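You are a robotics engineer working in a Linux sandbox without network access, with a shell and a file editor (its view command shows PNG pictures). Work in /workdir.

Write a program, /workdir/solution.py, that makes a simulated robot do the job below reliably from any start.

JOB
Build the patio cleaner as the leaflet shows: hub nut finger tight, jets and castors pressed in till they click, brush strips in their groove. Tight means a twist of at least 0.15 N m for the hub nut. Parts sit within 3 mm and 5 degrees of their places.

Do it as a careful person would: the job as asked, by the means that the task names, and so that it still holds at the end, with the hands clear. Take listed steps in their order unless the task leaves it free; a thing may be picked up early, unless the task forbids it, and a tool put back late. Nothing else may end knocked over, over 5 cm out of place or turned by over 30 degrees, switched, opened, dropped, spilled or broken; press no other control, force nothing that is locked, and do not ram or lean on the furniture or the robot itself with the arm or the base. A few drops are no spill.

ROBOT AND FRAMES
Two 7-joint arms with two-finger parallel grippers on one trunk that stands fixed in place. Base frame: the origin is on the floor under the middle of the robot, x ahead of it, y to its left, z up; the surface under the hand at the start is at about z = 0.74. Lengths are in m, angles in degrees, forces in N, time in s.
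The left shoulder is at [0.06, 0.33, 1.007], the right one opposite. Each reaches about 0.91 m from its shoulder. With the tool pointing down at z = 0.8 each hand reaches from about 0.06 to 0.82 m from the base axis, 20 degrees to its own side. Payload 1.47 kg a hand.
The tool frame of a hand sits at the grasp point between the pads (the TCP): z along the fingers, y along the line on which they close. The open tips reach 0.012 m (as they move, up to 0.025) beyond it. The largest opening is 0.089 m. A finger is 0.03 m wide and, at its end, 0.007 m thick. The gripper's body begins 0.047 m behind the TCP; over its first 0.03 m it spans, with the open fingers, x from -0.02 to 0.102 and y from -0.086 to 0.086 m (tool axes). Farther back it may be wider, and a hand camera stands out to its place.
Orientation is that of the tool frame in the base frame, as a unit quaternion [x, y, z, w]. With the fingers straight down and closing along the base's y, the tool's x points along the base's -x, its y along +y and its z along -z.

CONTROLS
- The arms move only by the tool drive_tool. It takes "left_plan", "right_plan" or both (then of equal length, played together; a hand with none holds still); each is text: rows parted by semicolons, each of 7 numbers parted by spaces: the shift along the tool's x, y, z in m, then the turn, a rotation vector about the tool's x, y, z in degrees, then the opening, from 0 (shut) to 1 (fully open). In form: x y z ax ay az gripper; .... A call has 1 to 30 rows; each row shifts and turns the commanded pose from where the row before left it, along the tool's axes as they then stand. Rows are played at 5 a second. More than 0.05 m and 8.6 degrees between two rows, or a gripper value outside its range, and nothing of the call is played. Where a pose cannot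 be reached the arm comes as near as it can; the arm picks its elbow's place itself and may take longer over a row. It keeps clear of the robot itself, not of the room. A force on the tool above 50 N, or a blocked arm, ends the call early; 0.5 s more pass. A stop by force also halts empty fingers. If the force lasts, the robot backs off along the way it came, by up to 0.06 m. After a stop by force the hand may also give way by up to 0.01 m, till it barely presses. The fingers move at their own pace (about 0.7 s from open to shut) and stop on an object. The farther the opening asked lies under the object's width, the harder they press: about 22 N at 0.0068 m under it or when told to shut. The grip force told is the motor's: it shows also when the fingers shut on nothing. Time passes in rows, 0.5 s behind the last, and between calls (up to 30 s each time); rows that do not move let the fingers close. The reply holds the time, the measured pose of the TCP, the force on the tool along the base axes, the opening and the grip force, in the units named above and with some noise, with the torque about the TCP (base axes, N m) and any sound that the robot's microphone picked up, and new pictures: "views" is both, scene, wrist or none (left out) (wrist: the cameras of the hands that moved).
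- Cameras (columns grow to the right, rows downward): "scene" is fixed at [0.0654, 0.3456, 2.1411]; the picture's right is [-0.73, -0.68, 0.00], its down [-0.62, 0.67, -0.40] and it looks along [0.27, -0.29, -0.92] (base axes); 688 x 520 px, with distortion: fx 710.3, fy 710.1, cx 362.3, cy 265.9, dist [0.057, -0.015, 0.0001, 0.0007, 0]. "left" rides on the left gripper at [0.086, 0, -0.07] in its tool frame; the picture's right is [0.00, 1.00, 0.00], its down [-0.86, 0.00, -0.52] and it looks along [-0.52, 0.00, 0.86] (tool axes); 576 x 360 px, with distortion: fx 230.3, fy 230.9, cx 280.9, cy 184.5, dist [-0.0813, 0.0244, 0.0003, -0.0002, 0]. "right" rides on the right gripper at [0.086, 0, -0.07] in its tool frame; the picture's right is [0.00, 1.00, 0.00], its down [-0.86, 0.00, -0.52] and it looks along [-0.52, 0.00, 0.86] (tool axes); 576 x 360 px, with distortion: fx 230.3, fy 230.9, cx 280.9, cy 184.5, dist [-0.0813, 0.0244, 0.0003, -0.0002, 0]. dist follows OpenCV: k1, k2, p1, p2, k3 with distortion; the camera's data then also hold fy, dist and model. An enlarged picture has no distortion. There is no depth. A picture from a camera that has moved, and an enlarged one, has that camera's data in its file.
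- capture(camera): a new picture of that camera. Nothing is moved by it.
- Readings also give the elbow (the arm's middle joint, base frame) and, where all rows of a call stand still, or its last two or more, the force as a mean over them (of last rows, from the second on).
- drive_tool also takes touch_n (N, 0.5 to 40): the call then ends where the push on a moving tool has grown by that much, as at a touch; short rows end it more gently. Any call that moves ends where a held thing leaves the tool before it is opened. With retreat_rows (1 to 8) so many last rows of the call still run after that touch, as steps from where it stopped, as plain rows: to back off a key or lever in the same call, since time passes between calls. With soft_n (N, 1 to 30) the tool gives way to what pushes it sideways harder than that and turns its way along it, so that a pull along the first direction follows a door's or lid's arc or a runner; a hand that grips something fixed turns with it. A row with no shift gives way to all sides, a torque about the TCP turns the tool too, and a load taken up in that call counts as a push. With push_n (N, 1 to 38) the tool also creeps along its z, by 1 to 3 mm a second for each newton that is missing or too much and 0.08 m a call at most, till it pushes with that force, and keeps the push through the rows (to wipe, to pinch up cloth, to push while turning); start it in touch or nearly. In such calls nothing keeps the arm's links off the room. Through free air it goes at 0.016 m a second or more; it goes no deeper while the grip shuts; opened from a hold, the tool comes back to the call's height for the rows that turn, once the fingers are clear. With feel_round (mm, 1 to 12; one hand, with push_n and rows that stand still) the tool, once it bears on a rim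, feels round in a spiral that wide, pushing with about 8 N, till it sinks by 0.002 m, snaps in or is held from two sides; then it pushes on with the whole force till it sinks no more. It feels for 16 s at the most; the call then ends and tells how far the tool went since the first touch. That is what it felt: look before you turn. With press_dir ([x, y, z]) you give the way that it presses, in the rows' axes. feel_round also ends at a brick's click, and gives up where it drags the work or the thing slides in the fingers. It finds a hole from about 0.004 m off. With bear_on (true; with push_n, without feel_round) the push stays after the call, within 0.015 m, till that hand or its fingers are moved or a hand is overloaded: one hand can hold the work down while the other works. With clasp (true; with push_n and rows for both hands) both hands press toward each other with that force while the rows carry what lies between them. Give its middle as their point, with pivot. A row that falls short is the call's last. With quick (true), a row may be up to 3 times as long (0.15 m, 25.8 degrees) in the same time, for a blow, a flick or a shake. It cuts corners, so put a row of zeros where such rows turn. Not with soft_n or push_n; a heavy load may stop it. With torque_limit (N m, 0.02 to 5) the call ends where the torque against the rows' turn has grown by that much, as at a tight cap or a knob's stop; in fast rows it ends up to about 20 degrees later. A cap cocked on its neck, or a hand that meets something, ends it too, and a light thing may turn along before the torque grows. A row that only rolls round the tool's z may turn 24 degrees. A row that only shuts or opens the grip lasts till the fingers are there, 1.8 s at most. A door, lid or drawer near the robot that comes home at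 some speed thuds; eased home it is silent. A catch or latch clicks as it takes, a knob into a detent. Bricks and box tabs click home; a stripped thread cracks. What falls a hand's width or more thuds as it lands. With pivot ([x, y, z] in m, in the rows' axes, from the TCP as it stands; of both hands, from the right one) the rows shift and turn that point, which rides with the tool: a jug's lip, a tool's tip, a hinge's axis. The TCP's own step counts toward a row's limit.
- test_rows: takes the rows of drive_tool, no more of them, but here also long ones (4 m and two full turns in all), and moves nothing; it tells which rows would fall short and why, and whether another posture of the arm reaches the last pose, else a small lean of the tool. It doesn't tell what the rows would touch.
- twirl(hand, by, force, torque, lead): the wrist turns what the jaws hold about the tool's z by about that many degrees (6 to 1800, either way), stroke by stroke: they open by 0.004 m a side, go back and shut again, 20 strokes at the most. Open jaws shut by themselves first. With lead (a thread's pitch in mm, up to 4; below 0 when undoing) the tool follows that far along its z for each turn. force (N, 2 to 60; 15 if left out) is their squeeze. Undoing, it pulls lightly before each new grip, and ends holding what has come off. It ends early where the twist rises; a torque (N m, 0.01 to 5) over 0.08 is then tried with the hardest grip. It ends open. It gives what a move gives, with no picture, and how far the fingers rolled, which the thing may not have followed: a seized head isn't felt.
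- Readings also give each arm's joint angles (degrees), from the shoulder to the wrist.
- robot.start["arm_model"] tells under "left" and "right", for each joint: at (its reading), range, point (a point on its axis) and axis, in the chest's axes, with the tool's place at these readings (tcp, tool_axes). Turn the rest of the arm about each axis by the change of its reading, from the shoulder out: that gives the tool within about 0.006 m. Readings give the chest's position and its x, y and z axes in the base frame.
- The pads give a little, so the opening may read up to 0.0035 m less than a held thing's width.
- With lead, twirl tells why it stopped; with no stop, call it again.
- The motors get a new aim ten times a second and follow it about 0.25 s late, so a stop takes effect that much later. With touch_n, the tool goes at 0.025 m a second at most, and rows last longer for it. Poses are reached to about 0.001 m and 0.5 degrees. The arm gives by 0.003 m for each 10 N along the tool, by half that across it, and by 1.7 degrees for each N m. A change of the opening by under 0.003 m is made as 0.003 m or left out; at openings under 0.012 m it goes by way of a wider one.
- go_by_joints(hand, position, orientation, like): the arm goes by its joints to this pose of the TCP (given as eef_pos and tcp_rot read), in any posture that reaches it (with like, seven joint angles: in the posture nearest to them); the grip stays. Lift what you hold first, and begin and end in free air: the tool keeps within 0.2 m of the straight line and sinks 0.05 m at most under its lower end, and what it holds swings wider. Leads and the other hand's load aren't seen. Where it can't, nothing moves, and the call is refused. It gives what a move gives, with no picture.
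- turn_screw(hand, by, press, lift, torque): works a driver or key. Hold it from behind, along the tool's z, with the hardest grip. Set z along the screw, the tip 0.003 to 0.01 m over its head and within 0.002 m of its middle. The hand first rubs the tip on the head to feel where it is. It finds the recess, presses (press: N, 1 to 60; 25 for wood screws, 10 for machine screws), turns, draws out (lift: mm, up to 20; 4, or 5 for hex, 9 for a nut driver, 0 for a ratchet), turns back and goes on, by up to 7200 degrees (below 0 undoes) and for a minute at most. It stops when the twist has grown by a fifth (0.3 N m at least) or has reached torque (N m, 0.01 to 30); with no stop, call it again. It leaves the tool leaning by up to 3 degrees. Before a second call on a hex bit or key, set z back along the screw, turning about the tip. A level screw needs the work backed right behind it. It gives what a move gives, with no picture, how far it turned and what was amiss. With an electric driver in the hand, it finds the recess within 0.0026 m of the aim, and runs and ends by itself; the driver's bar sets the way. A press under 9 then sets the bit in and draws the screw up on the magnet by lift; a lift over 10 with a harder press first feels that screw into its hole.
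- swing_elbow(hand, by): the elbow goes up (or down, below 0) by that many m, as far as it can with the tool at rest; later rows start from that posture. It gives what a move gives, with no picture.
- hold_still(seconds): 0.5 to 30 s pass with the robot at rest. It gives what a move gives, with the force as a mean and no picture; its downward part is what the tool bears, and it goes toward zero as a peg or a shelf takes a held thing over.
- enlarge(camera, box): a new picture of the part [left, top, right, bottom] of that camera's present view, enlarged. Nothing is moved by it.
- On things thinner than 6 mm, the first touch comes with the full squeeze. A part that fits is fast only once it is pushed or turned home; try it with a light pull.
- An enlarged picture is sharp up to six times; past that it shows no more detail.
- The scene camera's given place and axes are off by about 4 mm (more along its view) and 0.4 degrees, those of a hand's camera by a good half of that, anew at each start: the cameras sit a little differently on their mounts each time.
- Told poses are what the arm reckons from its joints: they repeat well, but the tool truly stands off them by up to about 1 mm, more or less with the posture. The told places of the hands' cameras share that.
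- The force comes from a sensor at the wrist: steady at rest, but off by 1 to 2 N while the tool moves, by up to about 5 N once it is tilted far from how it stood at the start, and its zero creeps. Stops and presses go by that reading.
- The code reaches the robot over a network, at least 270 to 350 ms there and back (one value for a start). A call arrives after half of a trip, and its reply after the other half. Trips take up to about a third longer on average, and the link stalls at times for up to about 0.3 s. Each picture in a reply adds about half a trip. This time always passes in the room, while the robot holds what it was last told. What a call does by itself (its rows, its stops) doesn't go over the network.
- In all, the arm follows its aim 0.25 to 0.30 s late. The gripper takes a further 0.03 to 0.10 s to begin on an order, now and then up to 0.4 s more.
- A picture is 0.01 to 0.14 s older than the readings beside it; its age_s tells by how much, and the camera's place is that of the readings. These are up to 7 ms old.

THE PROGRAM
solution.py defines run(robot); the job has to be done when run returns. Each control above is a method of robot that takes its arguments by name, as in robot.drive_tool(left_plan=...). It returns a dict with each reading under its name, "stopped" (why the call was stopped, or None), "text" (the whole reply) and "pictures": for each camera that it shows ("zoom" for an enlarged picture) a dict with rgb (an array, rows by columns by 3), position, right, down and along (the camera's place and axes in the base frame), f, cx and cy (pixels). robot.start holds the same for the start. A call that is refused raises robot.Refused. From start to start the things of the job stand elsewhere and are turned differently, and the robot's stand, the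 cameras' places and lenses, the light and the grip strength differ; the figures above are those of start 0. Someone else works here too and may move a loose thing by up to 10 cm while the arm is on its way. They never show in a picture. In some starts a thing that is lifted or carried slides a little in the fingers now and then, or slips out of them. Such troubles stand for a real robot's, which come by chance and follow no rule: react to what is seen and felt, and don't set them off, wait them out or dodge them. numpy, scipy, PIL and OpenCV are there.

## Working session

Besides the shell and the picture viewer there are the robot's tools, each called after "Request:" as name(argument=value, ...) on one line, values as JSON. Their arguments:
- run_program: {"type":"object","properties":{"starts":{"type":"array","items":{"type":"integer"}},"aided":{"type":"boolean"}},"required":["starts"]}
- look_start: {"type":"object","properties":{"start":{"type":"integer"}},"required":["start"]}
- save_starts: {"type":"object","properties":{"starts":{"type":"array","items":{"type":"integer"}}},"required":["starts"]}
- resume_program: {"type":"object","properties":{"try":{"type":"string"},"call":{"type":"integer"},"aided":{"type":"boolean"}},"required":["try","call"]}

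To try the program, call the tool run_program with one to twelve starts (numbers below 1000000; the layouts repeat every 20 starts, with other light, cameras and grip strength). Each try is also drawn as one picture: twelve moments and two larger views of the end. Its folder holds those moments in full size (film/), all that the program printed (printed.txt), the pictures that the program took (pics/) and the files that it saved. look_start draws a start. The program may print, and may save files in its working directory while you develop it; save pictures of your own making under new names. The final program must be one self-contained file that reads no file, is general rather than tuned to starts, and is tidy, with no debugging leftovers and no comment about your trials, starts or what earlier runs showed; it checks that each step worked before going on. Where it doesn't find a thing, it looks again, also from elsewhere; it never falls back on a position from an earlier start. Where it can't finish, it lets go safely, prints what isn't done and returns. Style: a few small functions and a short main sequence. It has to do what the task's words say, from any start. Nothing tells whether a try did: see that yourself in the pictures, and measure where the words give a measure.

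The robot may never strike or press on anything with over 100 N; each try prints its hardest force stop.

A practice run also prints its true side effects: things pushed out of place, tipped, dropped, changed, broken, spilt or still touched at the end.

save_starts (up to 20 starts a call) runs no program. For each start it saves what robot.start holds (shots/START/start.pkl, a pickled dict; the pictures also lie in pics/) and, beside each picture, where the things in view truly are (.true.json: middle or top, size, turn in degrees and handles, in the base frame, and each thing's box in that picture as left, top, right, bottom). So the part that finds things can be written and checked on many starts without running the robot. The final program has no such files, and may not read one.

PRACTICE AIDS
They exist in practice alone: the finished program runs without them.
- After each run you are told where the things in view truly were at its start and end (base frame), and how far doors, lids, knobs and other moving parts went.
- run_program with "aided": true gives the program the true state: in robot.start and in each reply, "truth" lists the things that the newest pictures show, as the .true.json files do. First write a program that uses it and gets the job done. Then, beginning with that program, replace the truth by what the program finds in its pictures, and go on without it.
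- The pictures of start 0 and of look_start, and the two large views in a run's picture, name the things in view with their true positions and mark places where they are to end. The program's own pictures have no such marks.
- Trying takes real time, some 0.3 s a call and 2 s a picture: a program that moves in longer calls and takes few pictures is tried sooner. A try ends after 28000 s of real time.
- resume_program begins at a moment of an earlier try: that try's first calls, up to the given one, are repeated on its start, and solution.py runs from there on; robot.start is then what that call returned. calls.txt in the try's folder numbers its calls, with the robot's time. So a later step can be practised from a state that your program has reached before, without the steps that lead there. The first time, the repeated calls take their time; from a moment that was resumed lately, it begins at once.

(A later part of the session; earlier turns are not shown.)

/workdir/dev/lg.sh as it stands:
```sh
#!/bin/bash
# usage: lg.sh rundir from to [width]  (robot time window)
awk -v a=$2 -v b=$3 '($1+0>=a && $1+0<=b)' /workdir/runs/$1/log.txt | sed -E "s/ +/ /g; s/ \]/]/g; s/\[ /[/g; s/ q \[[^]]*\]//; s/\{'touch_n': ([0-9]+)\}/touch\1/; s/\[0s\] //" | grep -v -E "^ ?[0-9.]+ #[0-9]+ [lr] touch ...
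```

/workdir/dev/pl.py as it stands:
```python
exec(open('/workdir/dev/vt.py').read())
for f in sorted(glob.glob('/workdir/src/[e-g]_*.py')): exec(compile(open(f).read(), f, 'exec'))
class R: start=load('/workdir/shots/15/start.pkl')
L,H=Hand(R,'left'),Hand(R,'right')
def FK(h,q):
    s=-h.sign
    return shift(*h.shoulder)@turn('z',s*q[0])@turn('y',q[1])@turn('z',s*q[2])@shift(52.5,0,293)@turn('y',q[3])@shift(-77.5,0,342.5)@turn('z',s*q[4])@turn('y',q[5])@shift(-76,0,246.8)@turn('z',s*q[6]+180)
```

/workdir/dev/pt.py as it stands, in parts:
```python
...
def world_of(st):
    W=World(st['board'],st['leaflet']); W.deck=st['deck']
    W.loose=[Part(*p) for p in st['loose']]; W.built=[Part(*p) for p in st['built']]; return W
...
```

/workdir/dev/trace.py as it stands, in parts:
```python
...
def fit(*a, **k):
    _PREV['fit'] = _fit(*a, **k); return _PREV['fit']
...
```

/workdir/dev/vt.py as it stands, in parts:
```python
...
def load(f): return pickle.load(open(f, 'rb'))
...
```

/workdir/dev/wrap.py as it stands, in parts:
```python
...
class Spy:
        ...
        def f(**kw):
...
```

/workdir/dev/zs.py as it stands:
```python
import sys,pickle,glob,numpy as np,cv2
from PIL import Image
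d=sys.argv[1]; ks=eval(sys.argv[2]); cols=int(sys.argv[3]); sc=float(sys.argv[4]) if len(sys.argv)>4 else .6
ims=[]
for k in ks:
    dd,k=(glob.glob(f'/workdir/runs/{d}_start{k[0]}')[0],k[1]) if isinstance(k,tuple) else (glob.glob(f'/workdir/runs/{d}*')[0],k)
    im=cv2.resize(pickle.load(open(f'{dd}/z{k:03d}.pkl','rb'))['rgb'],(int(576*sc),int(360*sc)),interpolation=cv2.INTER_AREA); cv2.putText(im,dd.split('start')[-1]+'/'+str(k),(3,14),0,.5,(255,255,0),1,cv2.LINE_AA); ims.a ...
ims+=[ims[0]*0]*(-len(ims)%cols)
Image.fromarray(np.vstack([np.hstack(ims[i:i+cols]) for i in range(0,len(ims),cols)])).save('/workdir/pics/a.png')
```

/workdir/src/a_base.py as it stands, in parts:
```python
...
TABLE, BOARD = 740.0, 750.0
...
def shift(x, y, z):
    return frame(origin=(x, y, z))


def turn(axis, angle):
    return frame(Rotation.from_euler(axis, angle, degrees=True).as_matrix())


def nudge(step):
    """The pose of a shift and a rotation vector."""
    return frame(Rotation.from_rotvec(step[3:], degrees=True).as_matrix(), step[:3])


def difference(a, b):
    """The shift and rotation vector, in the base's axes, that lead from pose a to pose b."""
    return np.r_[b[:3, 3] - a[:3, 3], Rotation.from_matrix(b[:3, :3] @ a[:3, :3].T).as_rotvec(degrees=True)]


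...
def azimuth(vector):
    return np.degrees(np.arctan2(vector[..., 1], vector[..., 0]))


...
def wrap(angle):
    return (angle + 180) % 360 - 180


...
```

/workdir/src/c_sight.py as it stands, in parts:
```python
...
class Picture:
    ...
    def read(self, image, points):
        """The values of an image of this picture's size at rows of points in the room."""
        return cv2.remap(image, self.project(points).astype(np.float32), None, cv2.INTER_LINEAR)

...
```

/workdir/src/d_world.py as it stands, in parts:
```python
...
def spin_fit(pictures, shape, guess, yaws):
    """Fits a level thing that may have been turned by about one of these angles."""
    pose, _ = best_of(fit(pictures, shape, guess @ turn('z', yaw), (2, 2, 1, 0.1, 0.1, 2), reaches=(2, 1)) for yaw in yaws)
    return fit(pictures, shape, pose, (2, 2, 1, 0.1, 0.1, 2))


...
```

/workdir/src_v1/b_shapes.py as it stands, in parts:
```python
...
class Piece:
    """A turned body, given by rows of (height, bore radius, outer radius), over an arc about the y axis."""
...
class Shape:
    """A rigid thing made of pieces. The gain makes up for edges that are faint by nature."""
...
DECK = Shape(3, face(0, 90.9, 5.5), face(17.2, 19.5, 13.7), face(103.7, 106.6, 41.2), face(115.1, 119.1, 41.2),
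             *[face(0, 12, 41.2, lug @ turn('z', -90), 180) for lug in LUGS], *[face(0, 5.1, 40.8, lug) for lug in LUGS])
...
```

Request:
run_program(starts=[15,1,8], aided=true)

```text
start 15: the program ran to its end; ended at 2409 s after 1046 calls; force stops 0; side effects: none; picture: runs/012_start15/film.png
truly, at the start (base frame, m): ball bearing middle [0.271, -0.222, 0.755], turned -100.0 degrees; nylon sleeve middle [0.451, -0.435, 0.755], turned -161.0 degrees; spray bar middle [0.377, -0.35, 0.758], turned -90.0 degrees; brush strip middle [0.285, 0.153, 0.766], turned -81.0 degrees; brush strip middle [0.395, 0.14, 0.766], turned -90.0 degrees; brush strip middle [0.457, 0.14, 0.766], turned -90.0 degrees; brush strip middle [0.613, 0.23, 0.755], turned 108.0 degrees; hub nut middle [0.324, -0.415, 0.757], turned -34.0 degrees; water jet middle [0.57, -0.303, 0.759], turned 5.0 degrees; water jet middle [0.481, -0.349, 0.759], turned 176.0 degrees; ball castor middle [0.603, -0.253, 0.753], turned 82.0 degrees; ball castor middle [0.482, -0.292, 0.763], turned 135.0 degrees; ball castor middle [0.569, -0.37, 0.764], turned 156.0 degrees; ball castor middle [0.482, -0.434, 0.764], turned 158.0 degrees; cleaner deck middle [0.445, -0.1, 0.779], turned -90.0 degrees; cleaner job board middle [0.425, -0.1, 0.754], turned -90.0 degrees
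truly, at the end (base frame, m): ball bearing middle [0.441, -0.099, 0.765], turned -126.0 degrees; nylon sleeve middle [0.441, -0.1, 0.775], turned -106.0 degrees; spray bar middle [0.441, -0.1, 0.788], turned 92.0 degrees; brush strip middle [0.437, -0.001, 0.8], turned 3.0 degrees; brush strip middle [0.54, -0.095, 0.8], turned -87.0 degrees; brush strip middle [0.445, -0.198, 0.8], turned -178.0 degrees; brush strip middle [0.495, 0.196, 0.766], turned 150.0 degrees; hub nut middle [0.441, -0.099, 0.804], turned 16.0 degrees; water jet middle [0.438, -0.017, 0.798], turned -96.0 degrees; water jet middle [0.444, -0.183, 0.798], turned -177.0 degrees; ball castor middle [0.341, -0.008, 0.799], turned -107.0 degrees; ball castor middle [0.349, -0.2, 0.799], turned -99.0 degrees; ball castor middle [0.541, -0.191, 0.799], turned -78.0 degrees; ball castor middle [0.533, 0.001, 0.799], turned -10.0 degrees
Not done: 1 x strip

start 1: the program ran to its end; ended at 1402 s after 620 calls; force stops 0; side effects: none; picture: runs/012_start1/film.png
truly, at the start (base frame, m): ball bearing middle [0.265, -0.143, 0.753], turned -127.0 degrees; nylon sleeve middle [0.425, -0.312, 0.755], turned -25.0 degrees; spray bar middle [0.377, -0.25, 0.758], turned -90.0 degrees; brush strip middle [0.314, 0.272, 0.766], turned 104.0 degrees; brush strip middle [0.391, 0.25, 0.766], turned 87.0 degrees; brush strip middle [0.455, 0.258, 0.766], turned -81.0 degrees; brush strip middle [0.555, 0.252, 0.766], turned 53.0 degrees; hub nut middle [0.323, -0.339, 0.757], turned 49.0 degrees; water jet middle [0.597, 0.075, 0.749], turned 71.0 degrees; water jet middle [0.485, -0.282, 0.759], turned 168.0 degrees; ball castor middle [0.6, -0.18, 0.753], turned -64.0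 degrees; ball castor middle [0.523, -0.217, 0.774], turned -90.0 degrees; ball castor middle [0.57, -0.243, 0.764], turned 10.0 degrees; ball castor middle [0.561, -0.314, 0.764], turned -48.0 degrees; cleaner deck middle [0.445, 0.0, 0.779], turned -90.0 degrees; cleaner job board middle [0.425, 0.0, 0.754], turned -90.0 degrees
truly, at the end (base frame, m): ball bearing middle [0.444, 0.001, 0.765], turned 88.0 degrees; nylon sleeve middle [0.443, 0.0, 0.775], turned 5.0 degrees; spray bar middle [0.444, 0.0, 0.788], turned -92.0 degrees; brush strip middle [0.314, 0.272, 0.766], turned 104.0 degrees; brush strip middle [0.391, 0.25, 0.766], turned 87.0 degrees; brush strip middle [0.455, 0.258, 0.766], turned -81.0 degrees; brush strip middle [0.555, 0.252, 0.766], turned 53.0 degrees; hub nut middle [0.444, 0.001, 0.804], turned 97.0 degrees; water jet middle [0.374, -0.179, 0.759], turned 124.0 degrees; water jet middle [0.447, 0.083, 0.798], turned -52.0 degrees; ball castor middle [0.6, -0.18, 0.753], turned -64.0 degrees; ball castor middle [0.523, -0.217, 0.774], turned -90.0 degrees; ball castor middle [0.57, -0.243, 0.764], turned 10.0 degrees; ball castor middle [0.561, -0.314, 0.764], turned -48.0 degrees
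Not done: 1 x jet, 4 x castor, 4 x strip

start 8: the program ran to its end; ended at 1268 s after 593 calls; force stops 0; side effects: none; picture: runs/012_start8/film.png
truly, at the start (base frame, m): ball bearing middle [0.315, -0.284, 0.753], turned -30.0 degrees; nylon sleeve middle [0.517, -0.409, 0.755], turned 83.0 degrees; spray bar middle [0.427, -0.35, 0.758], turned -90.0 degrees; brush strip middle [0.386, 0.174, 0.766], turned -93.0 degrees; brush strip middle [0.445, 0.14, 0.766], turned -90.0 degrees; brush strip middle [0.507, 0.14, 0.766], turned -90.0 degrees; brush strip middle [0.619, 0.209, 0.764], turned -178.0 degrees; hub nut middle [0.363, -0.416, 0.757], turned 113.0 degrees; water jet middle [0.652, -0.19, 0.749], turned -26.0 degrees; water jet middle [0.468, -0.366, 0.759], turned -33.0 degrees; ball castor middle [0.468, -0.295, 0.765], turned -157.0 degrees; ball castor middle [0.524, -0.265, 0.764], turned -90.0 degrees; ball castor middle [0.604, -0.354, 0.763], turned 180.0 degrees; ball castor middle [0.563, -0.5, 0.753], turned -84.0 degrees; cleaner deck middle [0.495, -0.1, 0.779], turned -90.0 degrees; cleaner job board middle [0.475, -0.1, 0.754], turned -90.0 degrees
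truly, at the end (base frame, m): ball bearing middle [0.497, -0.101, 0.765], turned -4.0 degrees; nylon sleeve middle [0.497, -0.101, 0.775], turned 92.0 degrees; spray bar middle [0.497, -0.101, 0.788], turned 86.0 degrees; brush strip middle [0.386, 0.174, 0.766], turned -93.0 degrees; brush strip middle [0.446, 0.14, 0.766], turned -90.0 degrees; brush strip middle [0.508, 0.14, 0.766], turned -90.0 degrees; brush strip middle [0.62, 0.209, 0.764], turned -178.0 degrees; hub nut middle [0.497, -0.101, 0.804], turned 142.0 degrees; water jet middle [0.385, -0.277, 0.759], turned 93.0 degrees; water jet middle [0.468, -0.366, 0.759], turned -33.0 degrees; ball castor middle [0.468, -0.295, 0.765], turned -167.0 degrees; ball castor middle [0.524, -0.265, 0.764], turned -90.0 degrees; ball castor middle [0.603, -0.354, 0.763], turned 180.0 degrees; ball castor middle [0.563, -0.5, 0.753], turned -84.0 degrees
Not done: 2 x jet, 4 x castor, 4 x strip
```

```bash
cd /workdir; python3 dev/sum.py 012; grep -n "jet" runs/012_start8/log.txt | head -3 | cut -c1-100; dev/lg.sh 012_start8 400 640 230 | grep -v scan | head -50
```

```text
1: bea | sle f. | bar pickfail@283. | nut | jet relay. | jet!FAIL relay relay relay relay relay relay relay relay relay relay relay relay relay relay ['END 1400s']
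8: bea relay. | sle f. | bar | nut | jet!FAIL relay relay relay relay relay relay relay relay relay relay relay relay relay relay ['END 1267s']
15: bea | sle f. | bar | nut | jet | jet relay. | cas relay relay. | cas relay. | cas relay. | cas relay. | str relay relay relay none@1538. | str relay lower_inF@1698 f. | str lower_inF@1783 f. | str!FAIL relay none@1946 relay none@2009 relay relay none@2182 relay relay none@2342 relay ['END 2408s']
4: 134.7 scan z17 #45 [40s] nut(361,-417)0.66 bar(427,-350)0.62 sle(516,-409)0.60 str(458,141)0.58 c
75: 609.4 inspect z61 #204 [1s] jet [ 653 -189  748] err [ 0.8  0.5 -0.6] tilt 93/93 yaw 63.2/-26.0 
80: 645.5 lay_down z62 #219 [0s] jet [ 385.8 -280.3  759. ] tilt 93 r [ 390 -280  860] lean 20 cam-2
 404.9 pick z53 #176 ok w28.1 fit q0.75 d [0.2 0.1 -0.1 -0.1 0.1 -0.]
 408.6 measure_held z54 #178 nut [496 -99 831] err [1.1 0.6 -0.2] tilt 1/1 yaw -150.1/144.0 q0.73 slide [-0.5 0.4 -1. -0.9 -0.4 -0.]
 408.6 follow_deck z55 #179 True deck [497 -99 779] err [1. 0.8 0.3] tilt 0/0 yaw -0.1/-90.0
 408.6 line_up z55 #179 [1s] r [497 -99 833] lean 1 cam+0 roll -5
 413.5 #181 r touch4 [497.7 -99.5 833.8] w28.1 F [-0.4 0.2 0.6] ['touched']
 413.5 lower_in z55 #181 True off [0.3 -0.4 0.7]
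 475.5 #189 r twirl {'by': 720, 'force': 15, 'torque': 0.25, 'lead': 1.5} [497.1 -99.6 833.3] w41.6 F [-0.6 0.2 0.4] ['fingers rolled: 720.0', 'strokes: 6']
 526.3 #190 r twirl {'by': 720, 'force': 15, 'torque': 0.25, 'lead': 1.5} [496.9 -99.6 830.3] w42.1 F [-0.3 0.6 0.2] ['fingers rolled: 720.0', 'strokes: 6']
 584.0 #191 r twirl {'by': 720, 'force': 15, 'torque': 0.25, 'lead': 1.5} [497.9 -100.1 826.6] w41.2 F [-0.5 0.4 -0.1] ['fingers rolled: 701.0', 'strokes: 7', 'stopped: the twist at the wrist rose to the torque asked for']
 586.5 screw_down z55 #193 True
 597.4 follow_deck z59 #200 [3s] True deck [497 -101 779] err [0.2 0.4 0.2] tilt 0/0 yaw -4.3/-94.0
 597.4 look_at_seat z59 #200 [3s] nut [497 -101 804] err [0.5 0.2 -0.4] tilt 0/0 yaw -4.3/142.0 q0.75 off [0.3 -0.2 -0.4] []
 597.4 install z59 #200 [6s] ======== nut True
 609.4 inspect z61 #204 [1s] jet [653 -189 748] err [0.8 0.5 -0.6] tilt 93/93 yaw 63.2/-26.0 q0.63
 609.4 choose_way z61 #205 [1s] c41.8 r [655 -191 771] lean 20 cam-20 roll 140 w18+10 in hand [5. 0. 22.] RELAY r [382 -280 781] lean 20 cam-20 roll -9
 630.1 pick z62 #214 ok w17.9 fit q0.77 d [-0.4 0.7 -0. -0. -0.1 0.3]
```

```bash
cd /workdir; dev/lg.sh 012_start8 640 790 230 | head -22; echo; dev/lg.sh 012_start1 250 290 200 | head; echo; dev/lg.sh 012_start15 1330 1830 210 | grep -v -E "scan|follow_deck|go_by" | head -60
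```

```text
 645.5 lay_down z62 #219 jet [385.8 -280.3 759.] tilt 93 r [390 -280 860] lean 20 cam-20 roll -9
 656.5 inspect z64 #224 [1s] jet [384 -278 759] err [-0.2 -0.1 -0.3] tilt 93/93 yaw -89.3/100.0 q0.64
 664.8 #227 test_rows ['left hand would fall short: row 4, 5, 6, 7 (row 4: the arm would meet the other arm; short by 0.105 m and 16.0 degrees; another posture of the arm rea']
 664.8 #228 test_rows ['left hand would fall short: row 4, 5, 6, 7, 8, 9 (row 4: the arm would meet the other arm; short by 0.106 m and 16.0 degrees; another posture of the a']
 664.8 #229 test_rows ['left hand would fall short: row 5, 6, 7, 8 (row 5: the arm would meet the other arm; short by 0.119 m and 21.0 degrees; another posture of the arm rea']
 664.8 #230 test_rows ['left hand would fall short: row 5, 6, 7, 8, 9 (row 5: the arm would meet the other arm; short by 0.119 m and 21.0 degrees; another posture of the arm ']
 664.8 #231 test_rows ['left hand would fall short: row 5, 6, 7, 8, 9 (row 5: the arm would meet the other arm; short by 0.119 m and 21.0 degrees; another posture of the arm ']
 664.8 choose_way z64 #232 [1s] c24.0 r [378 -278 778] lean 0 cam+0 roll -9 w18+10 in hand [0. 0. 19.5] RELAY r [379 -280 779] lean 0 cam-0 roll -9
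 680.5 pick z65 #240 ok w17.7 fit q0.74 d [0.2 0.2 0.1 -0. 0.1 -0.2]
 691.3 lay_down z65 #245 jet [385.8 -280.3 759.] tilt 93 r [379 -280 859] lean 0 cam-0 roll -9
 702.0 inspect z67 #250 [1s] jet [384 -286 758] err [-0.4 -0. -0.6] tilt 93/93 yaw -91.1/-106.0 q0.61
 710.2 #253 test_rows ['left hand would fall short: row 4, 5, 6, 7 (row 4: the arm would meet the other arm; short by 0.107 m and 16.0 degrees; another posture of the arm rea']
 710.2 #254 test_rows ['left hand would fall short: row 5, 6, 7, 8, 9 (row 5: the arm would meet the other arm; short by 0.119 m and 21.0 degrees; another posture of the arm ']
 710.2 #255 test_rows ['left hand would fall short: row 5, 6, 7, 8 (row 5: the arm would meet the other arm; short by 0.12 m and 21.0 degrees; another posture of the arm reac']
 710.2 #256 test_rows ['left hand would fall short: row 4, 5, 6, 7 (row 4: the arm would meet the other arm; short by 0.073 m and 10.0 degrees; another posture of the arm rea']
 710.2 #257 test_rows ['left hand would fall short: row 5, 6, 7, 8 (row 5: the arm would meet the other arm; short by 0.12 m and 21.0 degrees; another posture of the arm reac']
 710.2 #258 test_rows ['left hand would fall short: row 5, 6, 7, 8, 9 (row 5: the arm would meet the other arm; short by 0.119 m and 21.0 degrees; another posture of the arm ']
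 710.2 choose_way z67 #259 [1s] c25.9 r [378 -286 778] lean 0 cam+0 roll -9 w18+10 in hand [-0. -0. 19.5] RELAY r [379 -280 779] lean 0 cam+0 roll -9
 726.2 pick z68 #267 ok w17.7 fit q0.74 d [0.1 0.2 0.2 0. 0.2 -0.7]
 737.0 lay_down z68 #272 jet [385.8 -280.3 759.] tilt 93 r [379 -280 859] lean 0 cam+0 roll -9
 747.8 inspect z70 #277 [1s] jet [384 -279 759] err [0.3 0.5 -0.4] tilt 93/93 yaw -89.0/113.0 q0.65
 755.8 #280 test_rows ['left hand would fall short: row 4, 5, 6, 7 (row 4: the arm would meet the other arm; short by 0.106 m and 16.0 degrees; another posture of the arm rea']

 259.0 follow_deck z35 #103 [1s] True deck [445 0 779] err [0.1 0.1 0.4] tilt 0/0 yaw 0.1/-90.0
 259.0 look_at_seat z35 #103 [2s] sleeve [445 -1 775] err [0.1 -0.7 -0.] tilt 2/0 yaw 0.1/5.0 q0.49 off [0.1 -1. -0.6] []
 259.0 install z35 #103 [4s] ======== sleeve True
 271.4 inspect z37 #107 [4s] bar [377 -250 758] err [-0.1 -0.3 0.1] tilt 0/0 yaw 90.0/-90.0 q0.66
 271.4 choose_way z37 #108 c1.6 r [377 -250 776] lean 0 cam-0 roll 76 w29+10 in hand [0. 0. 19.2]
 283.1 pick z38 #111 FAILED w43.2 fit q0.23 d [-1.3 0.4 -0.1 0.1 0. 0.4]

1343.2 pick z118 #541 ok w25.6 fit q0.64 d [0.8 -0.7 -0.2 -0. -0.2 0.6]
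1349.9 measure_held z119 #543 castor [353 -199 828] err [-0.5 0.9 0.4] tilt 2/1 yaw -178.4/-101.0 q0.73 slide [-0.8 -0.1 1.7 -0.1 1.6 0.1]
1349.9 line_up z119 #543 r [352 -220 819] lean 42 cam-42 roll -109
1354.5 lower_in z119 #545 True off [0. 0. 0.]
1369.2 #551 r touch3 [351.8 -200.2 845.1] w0.0 F [-0.1 0.6 1.] ['touched']
1371.5 #552 r {'push_n': 14} [352. -200. 843.5] w0.0 F [-1.7 -1.3 13.7] ['heard: snap']
1372.6 press_home z119 #553 True
1388.7 look_at_seat z123 #564 [3s] castor [351 -202 799] err [-0.8 -1.4 -0.1] tilt 0/0 yaw -178.6/-100.0 q0.63 off [0.1 -0. 1.9] []
1388.7 install z123 #564 [9s] ======== castor True
1406.2 inspect z125 #570 [3s] strip [613 229 755] err [-0.1 -0.8 0.2] tilt 90/91 yaw 107.5/108.0 q0.61
1406.2 choose_way z125 #571 [1s] c22.4 l [613 229 787] lean 0 cam+0 roll -62 w31+10 in hand [0. -5.5 19.1] RELAY l [443 328 785] lean 55 cam-0 roll 0
1423.3 pick z126 #579 ok w31.2 fit q0.72 d [0. 0.6 0. -0.1 0.3 0.1]
1433.7 release before z127 l [443 327 784] lean 55 cam-0 roll 0 w31.2 strip [442 354 767] err [-0.5 1.6 -0.4] tilt 35/35 yaw -179.8/-180.0
1435.5 release opened z128 l [443 327 785] lean 55 cam-0 roll 0 w39.2 strip [442 354 767] err [-0.5 -10.4 11.6] tilt 35/91 yaw -179.8/174.0
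1438.6 release back z129 l [443 307 814] lean 55 cam-0 roll 3 w39.2 strip [442 354 767] err [-0.5 -10.4 11.6] tilt 35/91 yaw -179.8/174.0
1440.2 lay_down z129 #587 [1s] strip [442.5 341.6 740.] tilt 0 l [443 307 854] lean 55 cam+0 roll 3
1451.4 inspect z131 #592 [2s] strip [443 364 755] err [0.4 0.1 0.4] tilt 90/91 yaw 174.3/174.0 q0.56
1451.4 choose_way z131 #593 [1s] c23.4 l [443 364 787] lean 0 cam+0 roll -11 w31+10 in hand [0. -5.5 19.1] RELAY l [443 328 785] lean 55 cam+0 roll 0
1468.9 pick z132 #601 ok w30.8 fit q0.69 d [-0.1 0.2 0.1 -0.7 0.2 -0.]
1477.6 release before z133 l [443 328 784] lean 55 cam-1 roll -0 w30.8 strip [442 354 767] err [0.5 -0.4 0.6] tilt 35/35 yaw -179.8/180.0
1479.5 release opened z134 l [443 329 784] lean 55 cam-1 roll -0 w38.4 strip [442 354 767] err [-0.5 -12.4 11.6] tilt 35/91 yaw -179.8/177.0
1482.5 release back z135 l [442 308 813] lean 55 cam-1 roll 3 w38.4 strip [442 354 767] err [-0.5 -12.4 11.6] tilt 35/91 yaw -179.8/177.0
1484.2 lay_down z135 #609 [1s] strip [442.5 341.6 740.] tilt 0 l [443 307 854] lean 55 cam-0 roll 3
1495.3 inspect z137 #614 [2s] strip [443 366 755] err [-0.4 0.3 0.5] tilt 90/91 yaw 177.2/177.0 q0.56
1495.3 choose_way z137 #615 [1s] c25.4 l [443 366 787] lean 0 cam+0 roll -8 w31+10 in hand [-0. -5.5 19.1] RELAY l [443 328 785] lean 55 cam-0 roll 0
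1512.0 pick z138 #623 ok w30.8 fit q0.72 d [-0.1 0.5 0.1 -0.6 0.1 -0.1]
1520.8 release before z139 l [443 328 784] lean 55 cam-0 roll 0 w30.8 strip [442 354 767] err [0.5 0.6 -0.5] tilt 35/35 yaw -179.9/-180.0
1522.7 release opened z140 l [443 328 784] lean 55 cam-0 roll 0 w38.4 strip [442 354 767] err [0.5 -22.4 11.5] tilt 35/91 yaw -179.9/-180.0
1525.7 release back z141 l [443 308 814] lean 55 cam-0 roll 3 w38.4 strip [442 354 767] err [0.5 -22.4 11.5] tilt 35/91 yaw -179.9/-180.0
1527.4 lay_down z141 #631 [1s] strip [442.5 341.6 740.] tilt 0 l [443 307 854] lean 55 cam-0 roll 3
1538.5 inspect z143 #636 [2s] NONE for strip [443. 342. 740.] q1.00
1561.0 inspect z147 #644 [2s] strip [395 140 766] err [-0.7 -0. -0.3] tilt 0/0 yaw -90.1/-90.0 q0.58
1561.0 choose_way z147 #645 c0.8 l [408 140 788] lean 0 cam+0 roll -61 w8+10 in hand [-0. 0. 16.8]
1577.8 pick z148 #653 ok w7.6 fit q0.52 d [0.1 0.2 -0. 0.3 -0.2 -0.3]
1581.2 measure_held z149 #655 strip [545 -101 820] err [-0.4 0. -1.1] tilt 1/0 yaw -88.6/-89.0 q0.32 slide [-0.4 -0.3 0.3 -0.2 -0.1 -0.1]
1581.2 line_up z150 #656 [1s] l [556 -99 822] lean 0 cam-0 roll -47
1586.4 lower_in z150 #658 True off [0. 0. -2.]
1603.8 look_at_seat z154 #668 [3s] strip [544 -100 800] err [0.1 -0.2 0.4] tilt 1/0 yaw -88.4/-88.0 q0.55 off [0.5 -0.3 0.7] []
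1603.8 install z154 #668 [27s] ======== strip True
1617.2 inspect z156 #672 [2s] strip [442 377 755] err [0.3 0.6 0.5] tilt 90/91 yaw -179.7/-180.0 q0.55
1617.2 choose_way z156 #673 [1s] c21.4 l [442 377 787] lean 0 cam+0 roll -7 w31+10 in hand [-0. -5.5 19.1] RELAY l [443 328 785] lean 55 cam-0 roll 0
1634.0 pick z157 #681 ok w31.2 fit q0.70 d [-0.1 0.2 -0.1 -0.4 -0.2 -0.1]
1642.8 release before z158 l [443 329 783] lean 55 cam+0 roll -0 w31.2 strip [442 354 767] err [0.5 -0.4 0.5] tilt 35/36 yaw -179.9/180.0
1644.7 release opened z159 l [443 329 783] lean 55 cam+0 roll -0 w39.2 strip [442 354 767] err [1.5 -16.4 11.5] tilt 35/91 yaw -179.9/-174.0
1647.7 release back z160 l [442 308 813] lean 55 cam+0 roll 3 w39.2 strip [442 354 767] err [1.5 -16.4 11.5] tilt 35/91 yaw -179.9/-174.0
1649.4 lay_down z160 #689 [1s] strip [442.5 341.6 740.] tilt 0 l [442 307 854] lean 55 cam+0 roll 3
1670.2 inspect z162 #698 [4s] strip [285 153 766] err [-0.6 -0. -0.3] tilt 0/0 yaw -80.6/-81.0 q0.53
1670.2 choose_way z162 #699 c1.9 l [299 136 788] lean 0 cam+0 roll -51 w8+10 in hand [-19.3 1.7 16.8]
1686.8 pick z163 #707 ok w8.0 fit q0.48 d [0.1 0.4 0.1 0.2 0.1 -0.1]
1691.0 measure_held z164 #709 strip [442 -3 823] err [-1. -0.2 0.2] tilt 0/0 yaw 0.8/1.0 q0.28 slide [-0.3 -0.8 -0.2 -0.4 -0.1 0.2]
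1691.0 line_up z165 #710 [1s] l [463 7 822] lean 0 cam+0 roll 30
1695.8 #712 l touch6 [462.4 6.2 828.6] w8.0 F [-0.6 0.5 0.5] ['touched']
1698.2 #713 l {'push_n': 8} [463.2 6.3 828.4] w8.0 F [-3.6 3.6 8.3] []
1698.2 lower_in z165 #713 False off [0.6 -0.2 6.3]
1707.2 measure_held z166 #720 strip [442 -4 819] err [-1.8 0.2 0.3] tilt 0/1 yaw 1.2/1.0 q0.29 slide [-0.2 -0.1 0.4 -0.4 -0. 0.2]
1707.2 line_up z167 #721 [1s] l [463 6 823] lean 1 cam+0 roll 31
1712.1 #723 l touch6 [463.3 6.5 828.5] w8.0 F [-0.5 0.7 1.] ['touched']
1714.5 #724 l {'push_n': 8} [463.6 6.5 828.3] w8.0 F [-1.2 1.6 5.6] []
1721.0 #725 l {'push_n': 8, 'feel_round': 3} [460.9 7.1 821.7] w8.0 F [-0.6 0.2 1.3] ['the left tool went since the first touch: [-0.0026, 0.0005, -0.0068]', 'stopped in row 7 (left hand): it sank and bears aga
1721.0 lower_in z167 #725 True off [-1.6 0.9 -1.]
```

```bash
cd /workdir; dev/lg.sh 012_start1 284 330 150 | grep -E "inspect|pick"; dev/lg.sh 012_start8 130 260 170 | grep -E "choose|release|lay_down|lower_in|touch|push"; dev/lg.sh 012_start15 1690 1830 170 | grep -E "follow_deck|look_at|choose|measure|lower"; python3 dev/zs.py 012 "[(15,164),(15,165),(15,167),(15,128)]" 2 1
```

```text
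 309.5 inspect z42 #120 [3s] bar [366 -222 758] err [-0.3 -0.9 0.1] tilt 0/0 yaw -90.0/-90.0 q0.69
 325.5 pick z43 #129 ok w28.4 fit q0.72 d [-0.2 0.6 0.2 -0.1 -0. 0.1]
 165.9 choose_way z19 #59 [2s] c19.3 r [305 -283 773] lean 9 cam+0 roll 1 w32+10 in hand [10. 0. 21.6] RELAY r [339 -279 784] lean 12 cam-10 roll 3
 190.8 release before z21 r [340 -280 784] lean 12 cam-10 roll 3 w31.5 bearing [346 -280 761] err [0.6 0.7 -0.8] tilt 25/26 yaw -89.6/-27.0
 192.7 release opened z22 r [340 -280 784] lean 12 cam-10 roll 3 w39.6 bearing [346 -280 761] err [-0.4 1.7 6.2] tilt 25/0 yaw -89.6/-28.0
 195.8 release back z23 r [344 -276 823] lean 12 cam-10 roll 2 w39.6 bearing [346 -280 761] err [-0.4 1.7 6.2] tilt 25/0 yaw -89.6/-28.0
 197.5 lay_down z23 #76 [2s] bearing [345.2 -280.3 750.] tilt 0 r [343 -276 863] lean 12 cam-10 roll 2
 210.3 choose_way z25 #82 c3.3 r [346 -282 776] lean 0 cam+0 roll 1 w32+10 in hand [0. 0. 21.6]
 238.2 lower_in z28 #95 True off [0. 0. 0.]
1691.0 measure_held z164 #709 strip [442 -3 823] err [-1. -0.2 0.2] tilt 0/0 yaw 0.8/1.0 q0.28 slide [-0.3 -0.8 -0.2 -0.4 -0.1 0.2]
1691.0 follow_deck z165 #710 True deck [446 -102 780] err [-0.5 -0.2 0.5] tilt 0/0 yaw 1.2/-88.0
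1698.2 lower_in z165 #713 False off [0.6 -0.2 6.3]
1707.2 measure_held z166 #720 strip [442 -4 819] err [-1.8 0.2 0.3] tilt 0/1 yaw 1.2/1.0 q0.29 slide [-0.2 -0.1 0.4 -0.4 -0. 0.2]
1707.2 follow_deck z167 #721 True deck [446 -102 780] err [-0.5 -0.3 0.6] tilt 0/0 yaw 1.3/-88.0
1721.0 lower_in z167 #725 True off [-1.6 0.9 -1.]
1736.8 follow_deck z171 #735 [2s] True deck [445 -102 780] err [-0.6 -0.4 0.7] tilt 0/0 yaw -1.7/-88.0
1736.8 look_at_seat z171 #735 [3s] strip [448 -4 800] err [4.6 0.4 0.2] tilt 1/0 yaw -1.0/2.0 q0.57 off [-0.8 0.1 -0.] []
1756.8 choose_way z173 #742 c0.8 r [470 140 788] lean 0 cam+0 roll 41 w8+10 in hand [0. 0. 16.8]
1776.6 measure_held z175 #752 strip [443 -202 823] err [-1. 0.2 -0.8] tilt 0/1 yaw 179.3/179.0 q0.34 slide [0.6 0.4 0. 0.4 -0.3 -0.7]
1776.6 follow_deck z176 #753 True deck [445 -102 778] err [-1.4 -0.2 -0.7] tilt 0/0 yaw -1.5/-88.0
1783.9 lower_in z176 #756 False off [0.8 -0. 6.5]
1792.9 measure_held z177 #763 strip [442 -201 817] err [-0.2 0.1 -0.5] tilt 0/1 yaw 178.1/178.0 q0.37 slide [-0.1 0.1 -0.1 0.5 -0.6 -0.]
1792.9 follow_deck z178 #764 True deck [445 -102 778] err [-1.2 -0.3 -0.6] tilt 0/0 yaw -1.5/-88.0
1813.2 lower_in z178 #768 True off [1.6 2. 0.8]
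1828.5 follow_deck z182 #778 [2s] True deck [440 -101 778] err [-1. -1.8 -0.9] tilt 0/0 yaw 2.6/-87.0
1828.5 look_at_seat z182 #778 [3s] strip [444 -199 800] err [-1.2 -1.5 0.1] tilt 0/0 yaw -178.0/-178.0 q0.61 off [-0.6 -0.2 1.5] []
```

View /workdir/pics/a.png

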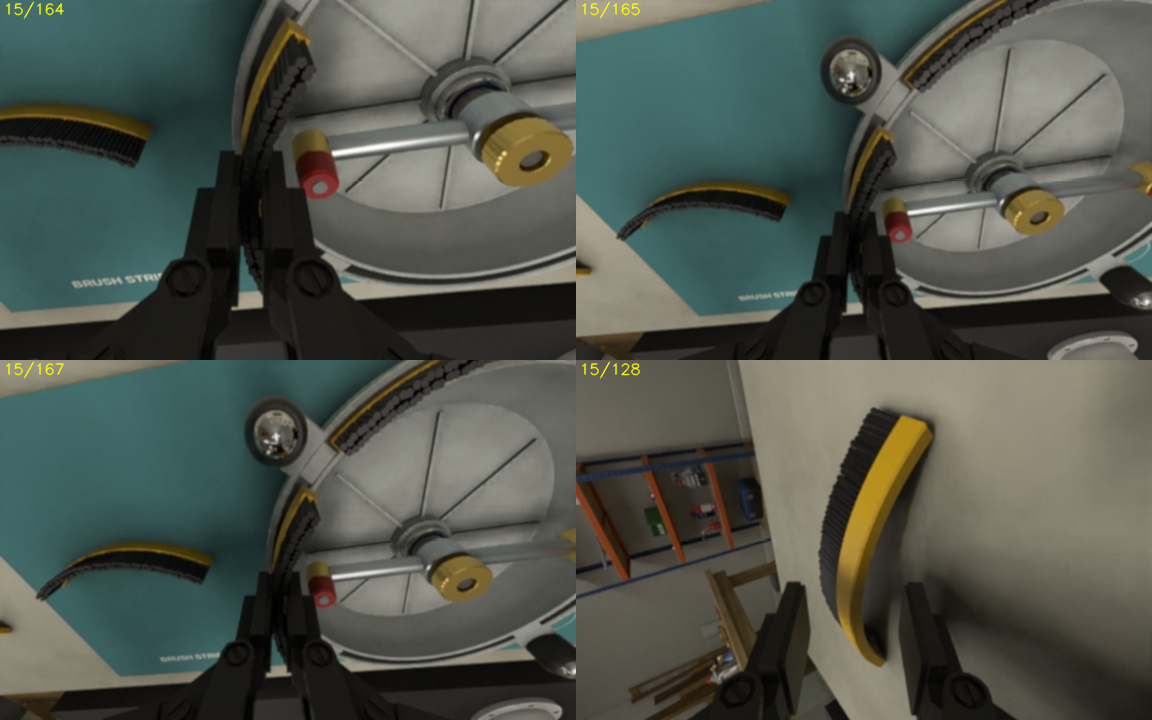

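```bash
cd /workdir; cat > dev/db.py <<'EOF'
exec(open('/workdir/dev/pt.py').read().split("if __name__")[0])
def true_deck(p):
    T=p.truth; dk=[t for t in T if 'deck' in t['name']][0]; c=np.array(dk['centre'])*1000; yaw=dk['yaw']+90
    cs=[np.array(t['centre'])*1000-c for t in T if 'castor' in t['name'] and abs(t['centre'][2]-.799)<.003]
    if cs: yaw=yaw+np.mean([(azimuth(v)-yaw)%90-45 for v in cs])
    return shift(c[0],c[1],BOARD)@turn('z',wrap(yaw)),len(cs)
def deck_shape(world):
    extra=[Piece(None,piece.rows,part.pose) for part in world.built if part.kind=='castor' for piece in part.shape.pieces[:2]]
    return Shape(3,*DECK.pieces,*extra)
def one(f):
    cv2.setNumThreads(1); st=load(f); d=f.split('/')[-2]; W=world_of(st)
    if sum(p.kind=='castor' for p in W.built)<2: return
    pics=[zp(d,k) for k in st['ks']]
    if not pics[-1].truth or not any('deck' in t['name'] for t in pics[-1].truth): return
    T,n=true_deck(pics[-1]); span=8*(len(pics)>1); out=[]
    g=T@nudge(np.array([1,-1,0,0,0,.7 if span==0 else 1.5]))
    for S in (DECK,deck_shape(W)):
        t0=time.process_time(); guess,_=fit(pics,S,g,(3,3,1,.1,.1,1),span=4+span); pose,clear=spin_fit(pics,S,guess,3*np.arange(-span,span+1))
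        out.append(np.r_[difference(T,pose)[[0,1,2,5]],clear,time.process_time()-t0])
    return len(pics),np.array(out)
if __name__=='__main__':
    with Pool(2) as P: R=[r for r in P.map(one,sorted(sum([glob.glob(f'/workdir/runs/{g}/deck*.pkl') for g in ('009*','010*','012*')],[]))) if r]
    for n in (1,2):
        A=np.array([r[1] for r in R if r[0]==n]); print(n,len(A))
        for i in (0,1): print('  rms',np.sqrt((A[:,i]**2).mean(0)),'max',np.abs(A[:,i]).max(0),'min clear %.2f'%A[:,i,4].min())
EOF
OMP_NUM_THREADS=1 python3 dev/db.py
```

```text
1 46
  rms [0.84 0.57 0.79 0.47 0.43 0.23] max [1.9  1.47 1.64 1.03 0.62 0.27] min clear 0.33
  rms [0.82 0.57 0.8  0.31 0.43 0.39] max [2.16 1.6  1.6  1.03 0.59 0.45] min clear 0.33
2 34
  rms [0.83 0.7  0.5  7.11 0.46 1.48] max [ 1.49  1.94  1.03 22.81  0.56  1.67] min clear 0.35
  rms [0.81 0.7  0.53 0.36 0.46 2.49] max [1.37 1.9  1.03 1.4  0.55 3.02] min clear 0.35
```

```bash
cd /workdir; for s in 1 8 15; do grep -B6 -A3 -m1 "feel_round" runs/012_start$s/log.txt | sed -E "s/ +/ /g; s/ q \[[^]]*\]//" | cut -c1-220 | grep -v -E "pick|choose|follow_deck.*xx"; done
```

```text
 229.3 measure_held z30 #88 [0s] sleeve [446 0 829] err [-0.4 -0.4 -1.1] tilt 1/0 yaw 75.0/6.0 q0.69 slide [-0.5 0.3 0.9 0. -0.6 0. ]
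 229.3 follow_deck z31 #89 [0s] True deck [445 1 779] err [-0.4 0.5 0.1] tilt 0/0 yaw -0.0/-90.0
 229.3 line_up z31 #89 [1s] r [445 1 800] lean 1 cam+1 roll 0
 235.4 #91 r {'touch_n': 6} [444.8 0.3 823.7] w20.8 F [-0.3 -0.2 -0.1] ['touched']
 237.8 #92 r {'push_n': 8} [444.7 0.4 817.1] w20.8 F [-0.5 -0.3 0.7] []
 242.7 #93 r {'push_n': 8, 'feel_round': 3} [444.1 0.1 797.9] w20.8 F [0.6 0.3 0.6] ['the right tool went since the first touch: [-0.0005, -0.0002, -0.017]', 'stopped in row 7 (right hand): it sank and bears again, or is
 242.7 lower_in z31 #93 [0s] True off [-0.5 -0.8 -2.2]
 259.0 follow_deck z35 #103 [1s] True deck [445 0 779] err [0.1 0.1 0.4] tilt 0/0 yaw 0.1/-90.0
 259.0 look_at_seat z35 #103 [2s] sleeve [445 -1 775] err [ 0.1 -0.7 -0. ] tilt 2/0 yaw 0.1/5.0 q0.49 off [ 0.1 -1. -0.6] []
 287.4 measure_held z36 #120 [0s] sleeve [ 494 -100 827] err [ 0. 0.1 -1.4] tilt 1/0 yaw 14.7/98.0 q0.68 slide [-0.1 0.2 0.7 0.5 -0.9 0. ]
 287.4 follow_deck z37 #121 [0s] True deck [496 -99 779] err [0.5 0.8 0.2] tilt 0/0 yaw -0.1/-90.0
 287.4 line_up z37 #121 [1s] r [495 -99 800] lean 1 cam+1 roll -4
 293.7 #123 r {'touch_n': 6} [496. -99.3 823.5] w21.2 F [-0.5 0.5 0.6] ['touched']
 296.0 #124 r {'push_n': 8} [496.5 -99.1 822.6] w20.7 F [-3. -1.5 7.4] []
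 300.8 #125 r {'push_n': 8, 'feel_round': 3} [495.3 -99.5 797. ] w20.7 F [-0.5 0.4 1.1] ['the right tool went since the first touch: [-0.001, -0.0004, -0.0258]', 'stopped in row 7 (right hand): it sank and bears again, o
 300.8 lower_in z37 #125 [0s] True off [ 0.3 -0.5 -3.1]
 315.1 follow_deck z41 #135 [2s] True deck [496 -99 779] err [0.3 0.1 0. ] tilt 0/0 yaw -0.5/-90.0
 315.1 look_at_seat z41 #135 [2s] sleeve [497 -99 775] err [ 0.6 0.1 -0.2] tilt 1/0 yaw -0.5/96.0 q0.57 off [ 0.2 0. -0.4] []
 230.1 measure_held z30 #87 [0s] sleeve [ 444 -102 828] err [-1.1 -0.6 -0.7] tilt 0/0 yaw -180.0/-114.0 q0.68 slide [-0.9 -0.1 1.1 -0. -0.5 0. ]
 230.1 follow_deck z31 #88 [0s] True deck [ 445 -100 779] err [-0.4 -0.9 0.3] tilt 0/0 yaw 0.1/-90.0
 230.1 line_up z31 #88 [1s] r [ 441 -103 801] lean 0 cam+0 roll 6
 237.0 #90 r {'touch_n': 6} [ 440.7 -102.5 815.6] w21.1 F [ 0.6 0.6 -2. ] ['touched']
 239.3 #91 r {'push_n': 8} [ 440.9 -102.6 806.1] w21.1 F [-1.3 -1. 2.6] []
 257.9 #92 r {'push_n': 8, 'feel_round': 3} [ 441.1 -102.5 795.4] w20.9 F [1.5 0.1 8.7] ['the right tool went since the first touch: [0.0002, -0.0002, -0.0033]']
 257.9 lower_in z31 #92 [0s] True off [-0.1 0.2 -5.1]
 277.9 follow_deck z35 #106 [2s] True deck [ 445 -101 779] err [-1. -0.8 0.4] tilt 0/0 yaw 0.2/-90.0
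 277.9 look_at_seat z35 #106 [2s] sleeve [ 445 -101 777] err [-0. -1.1 2. ] tilt 1/0 yaw 0.2/-109.0 q0.57 off [-0.1 -0.3 1.4] []
```

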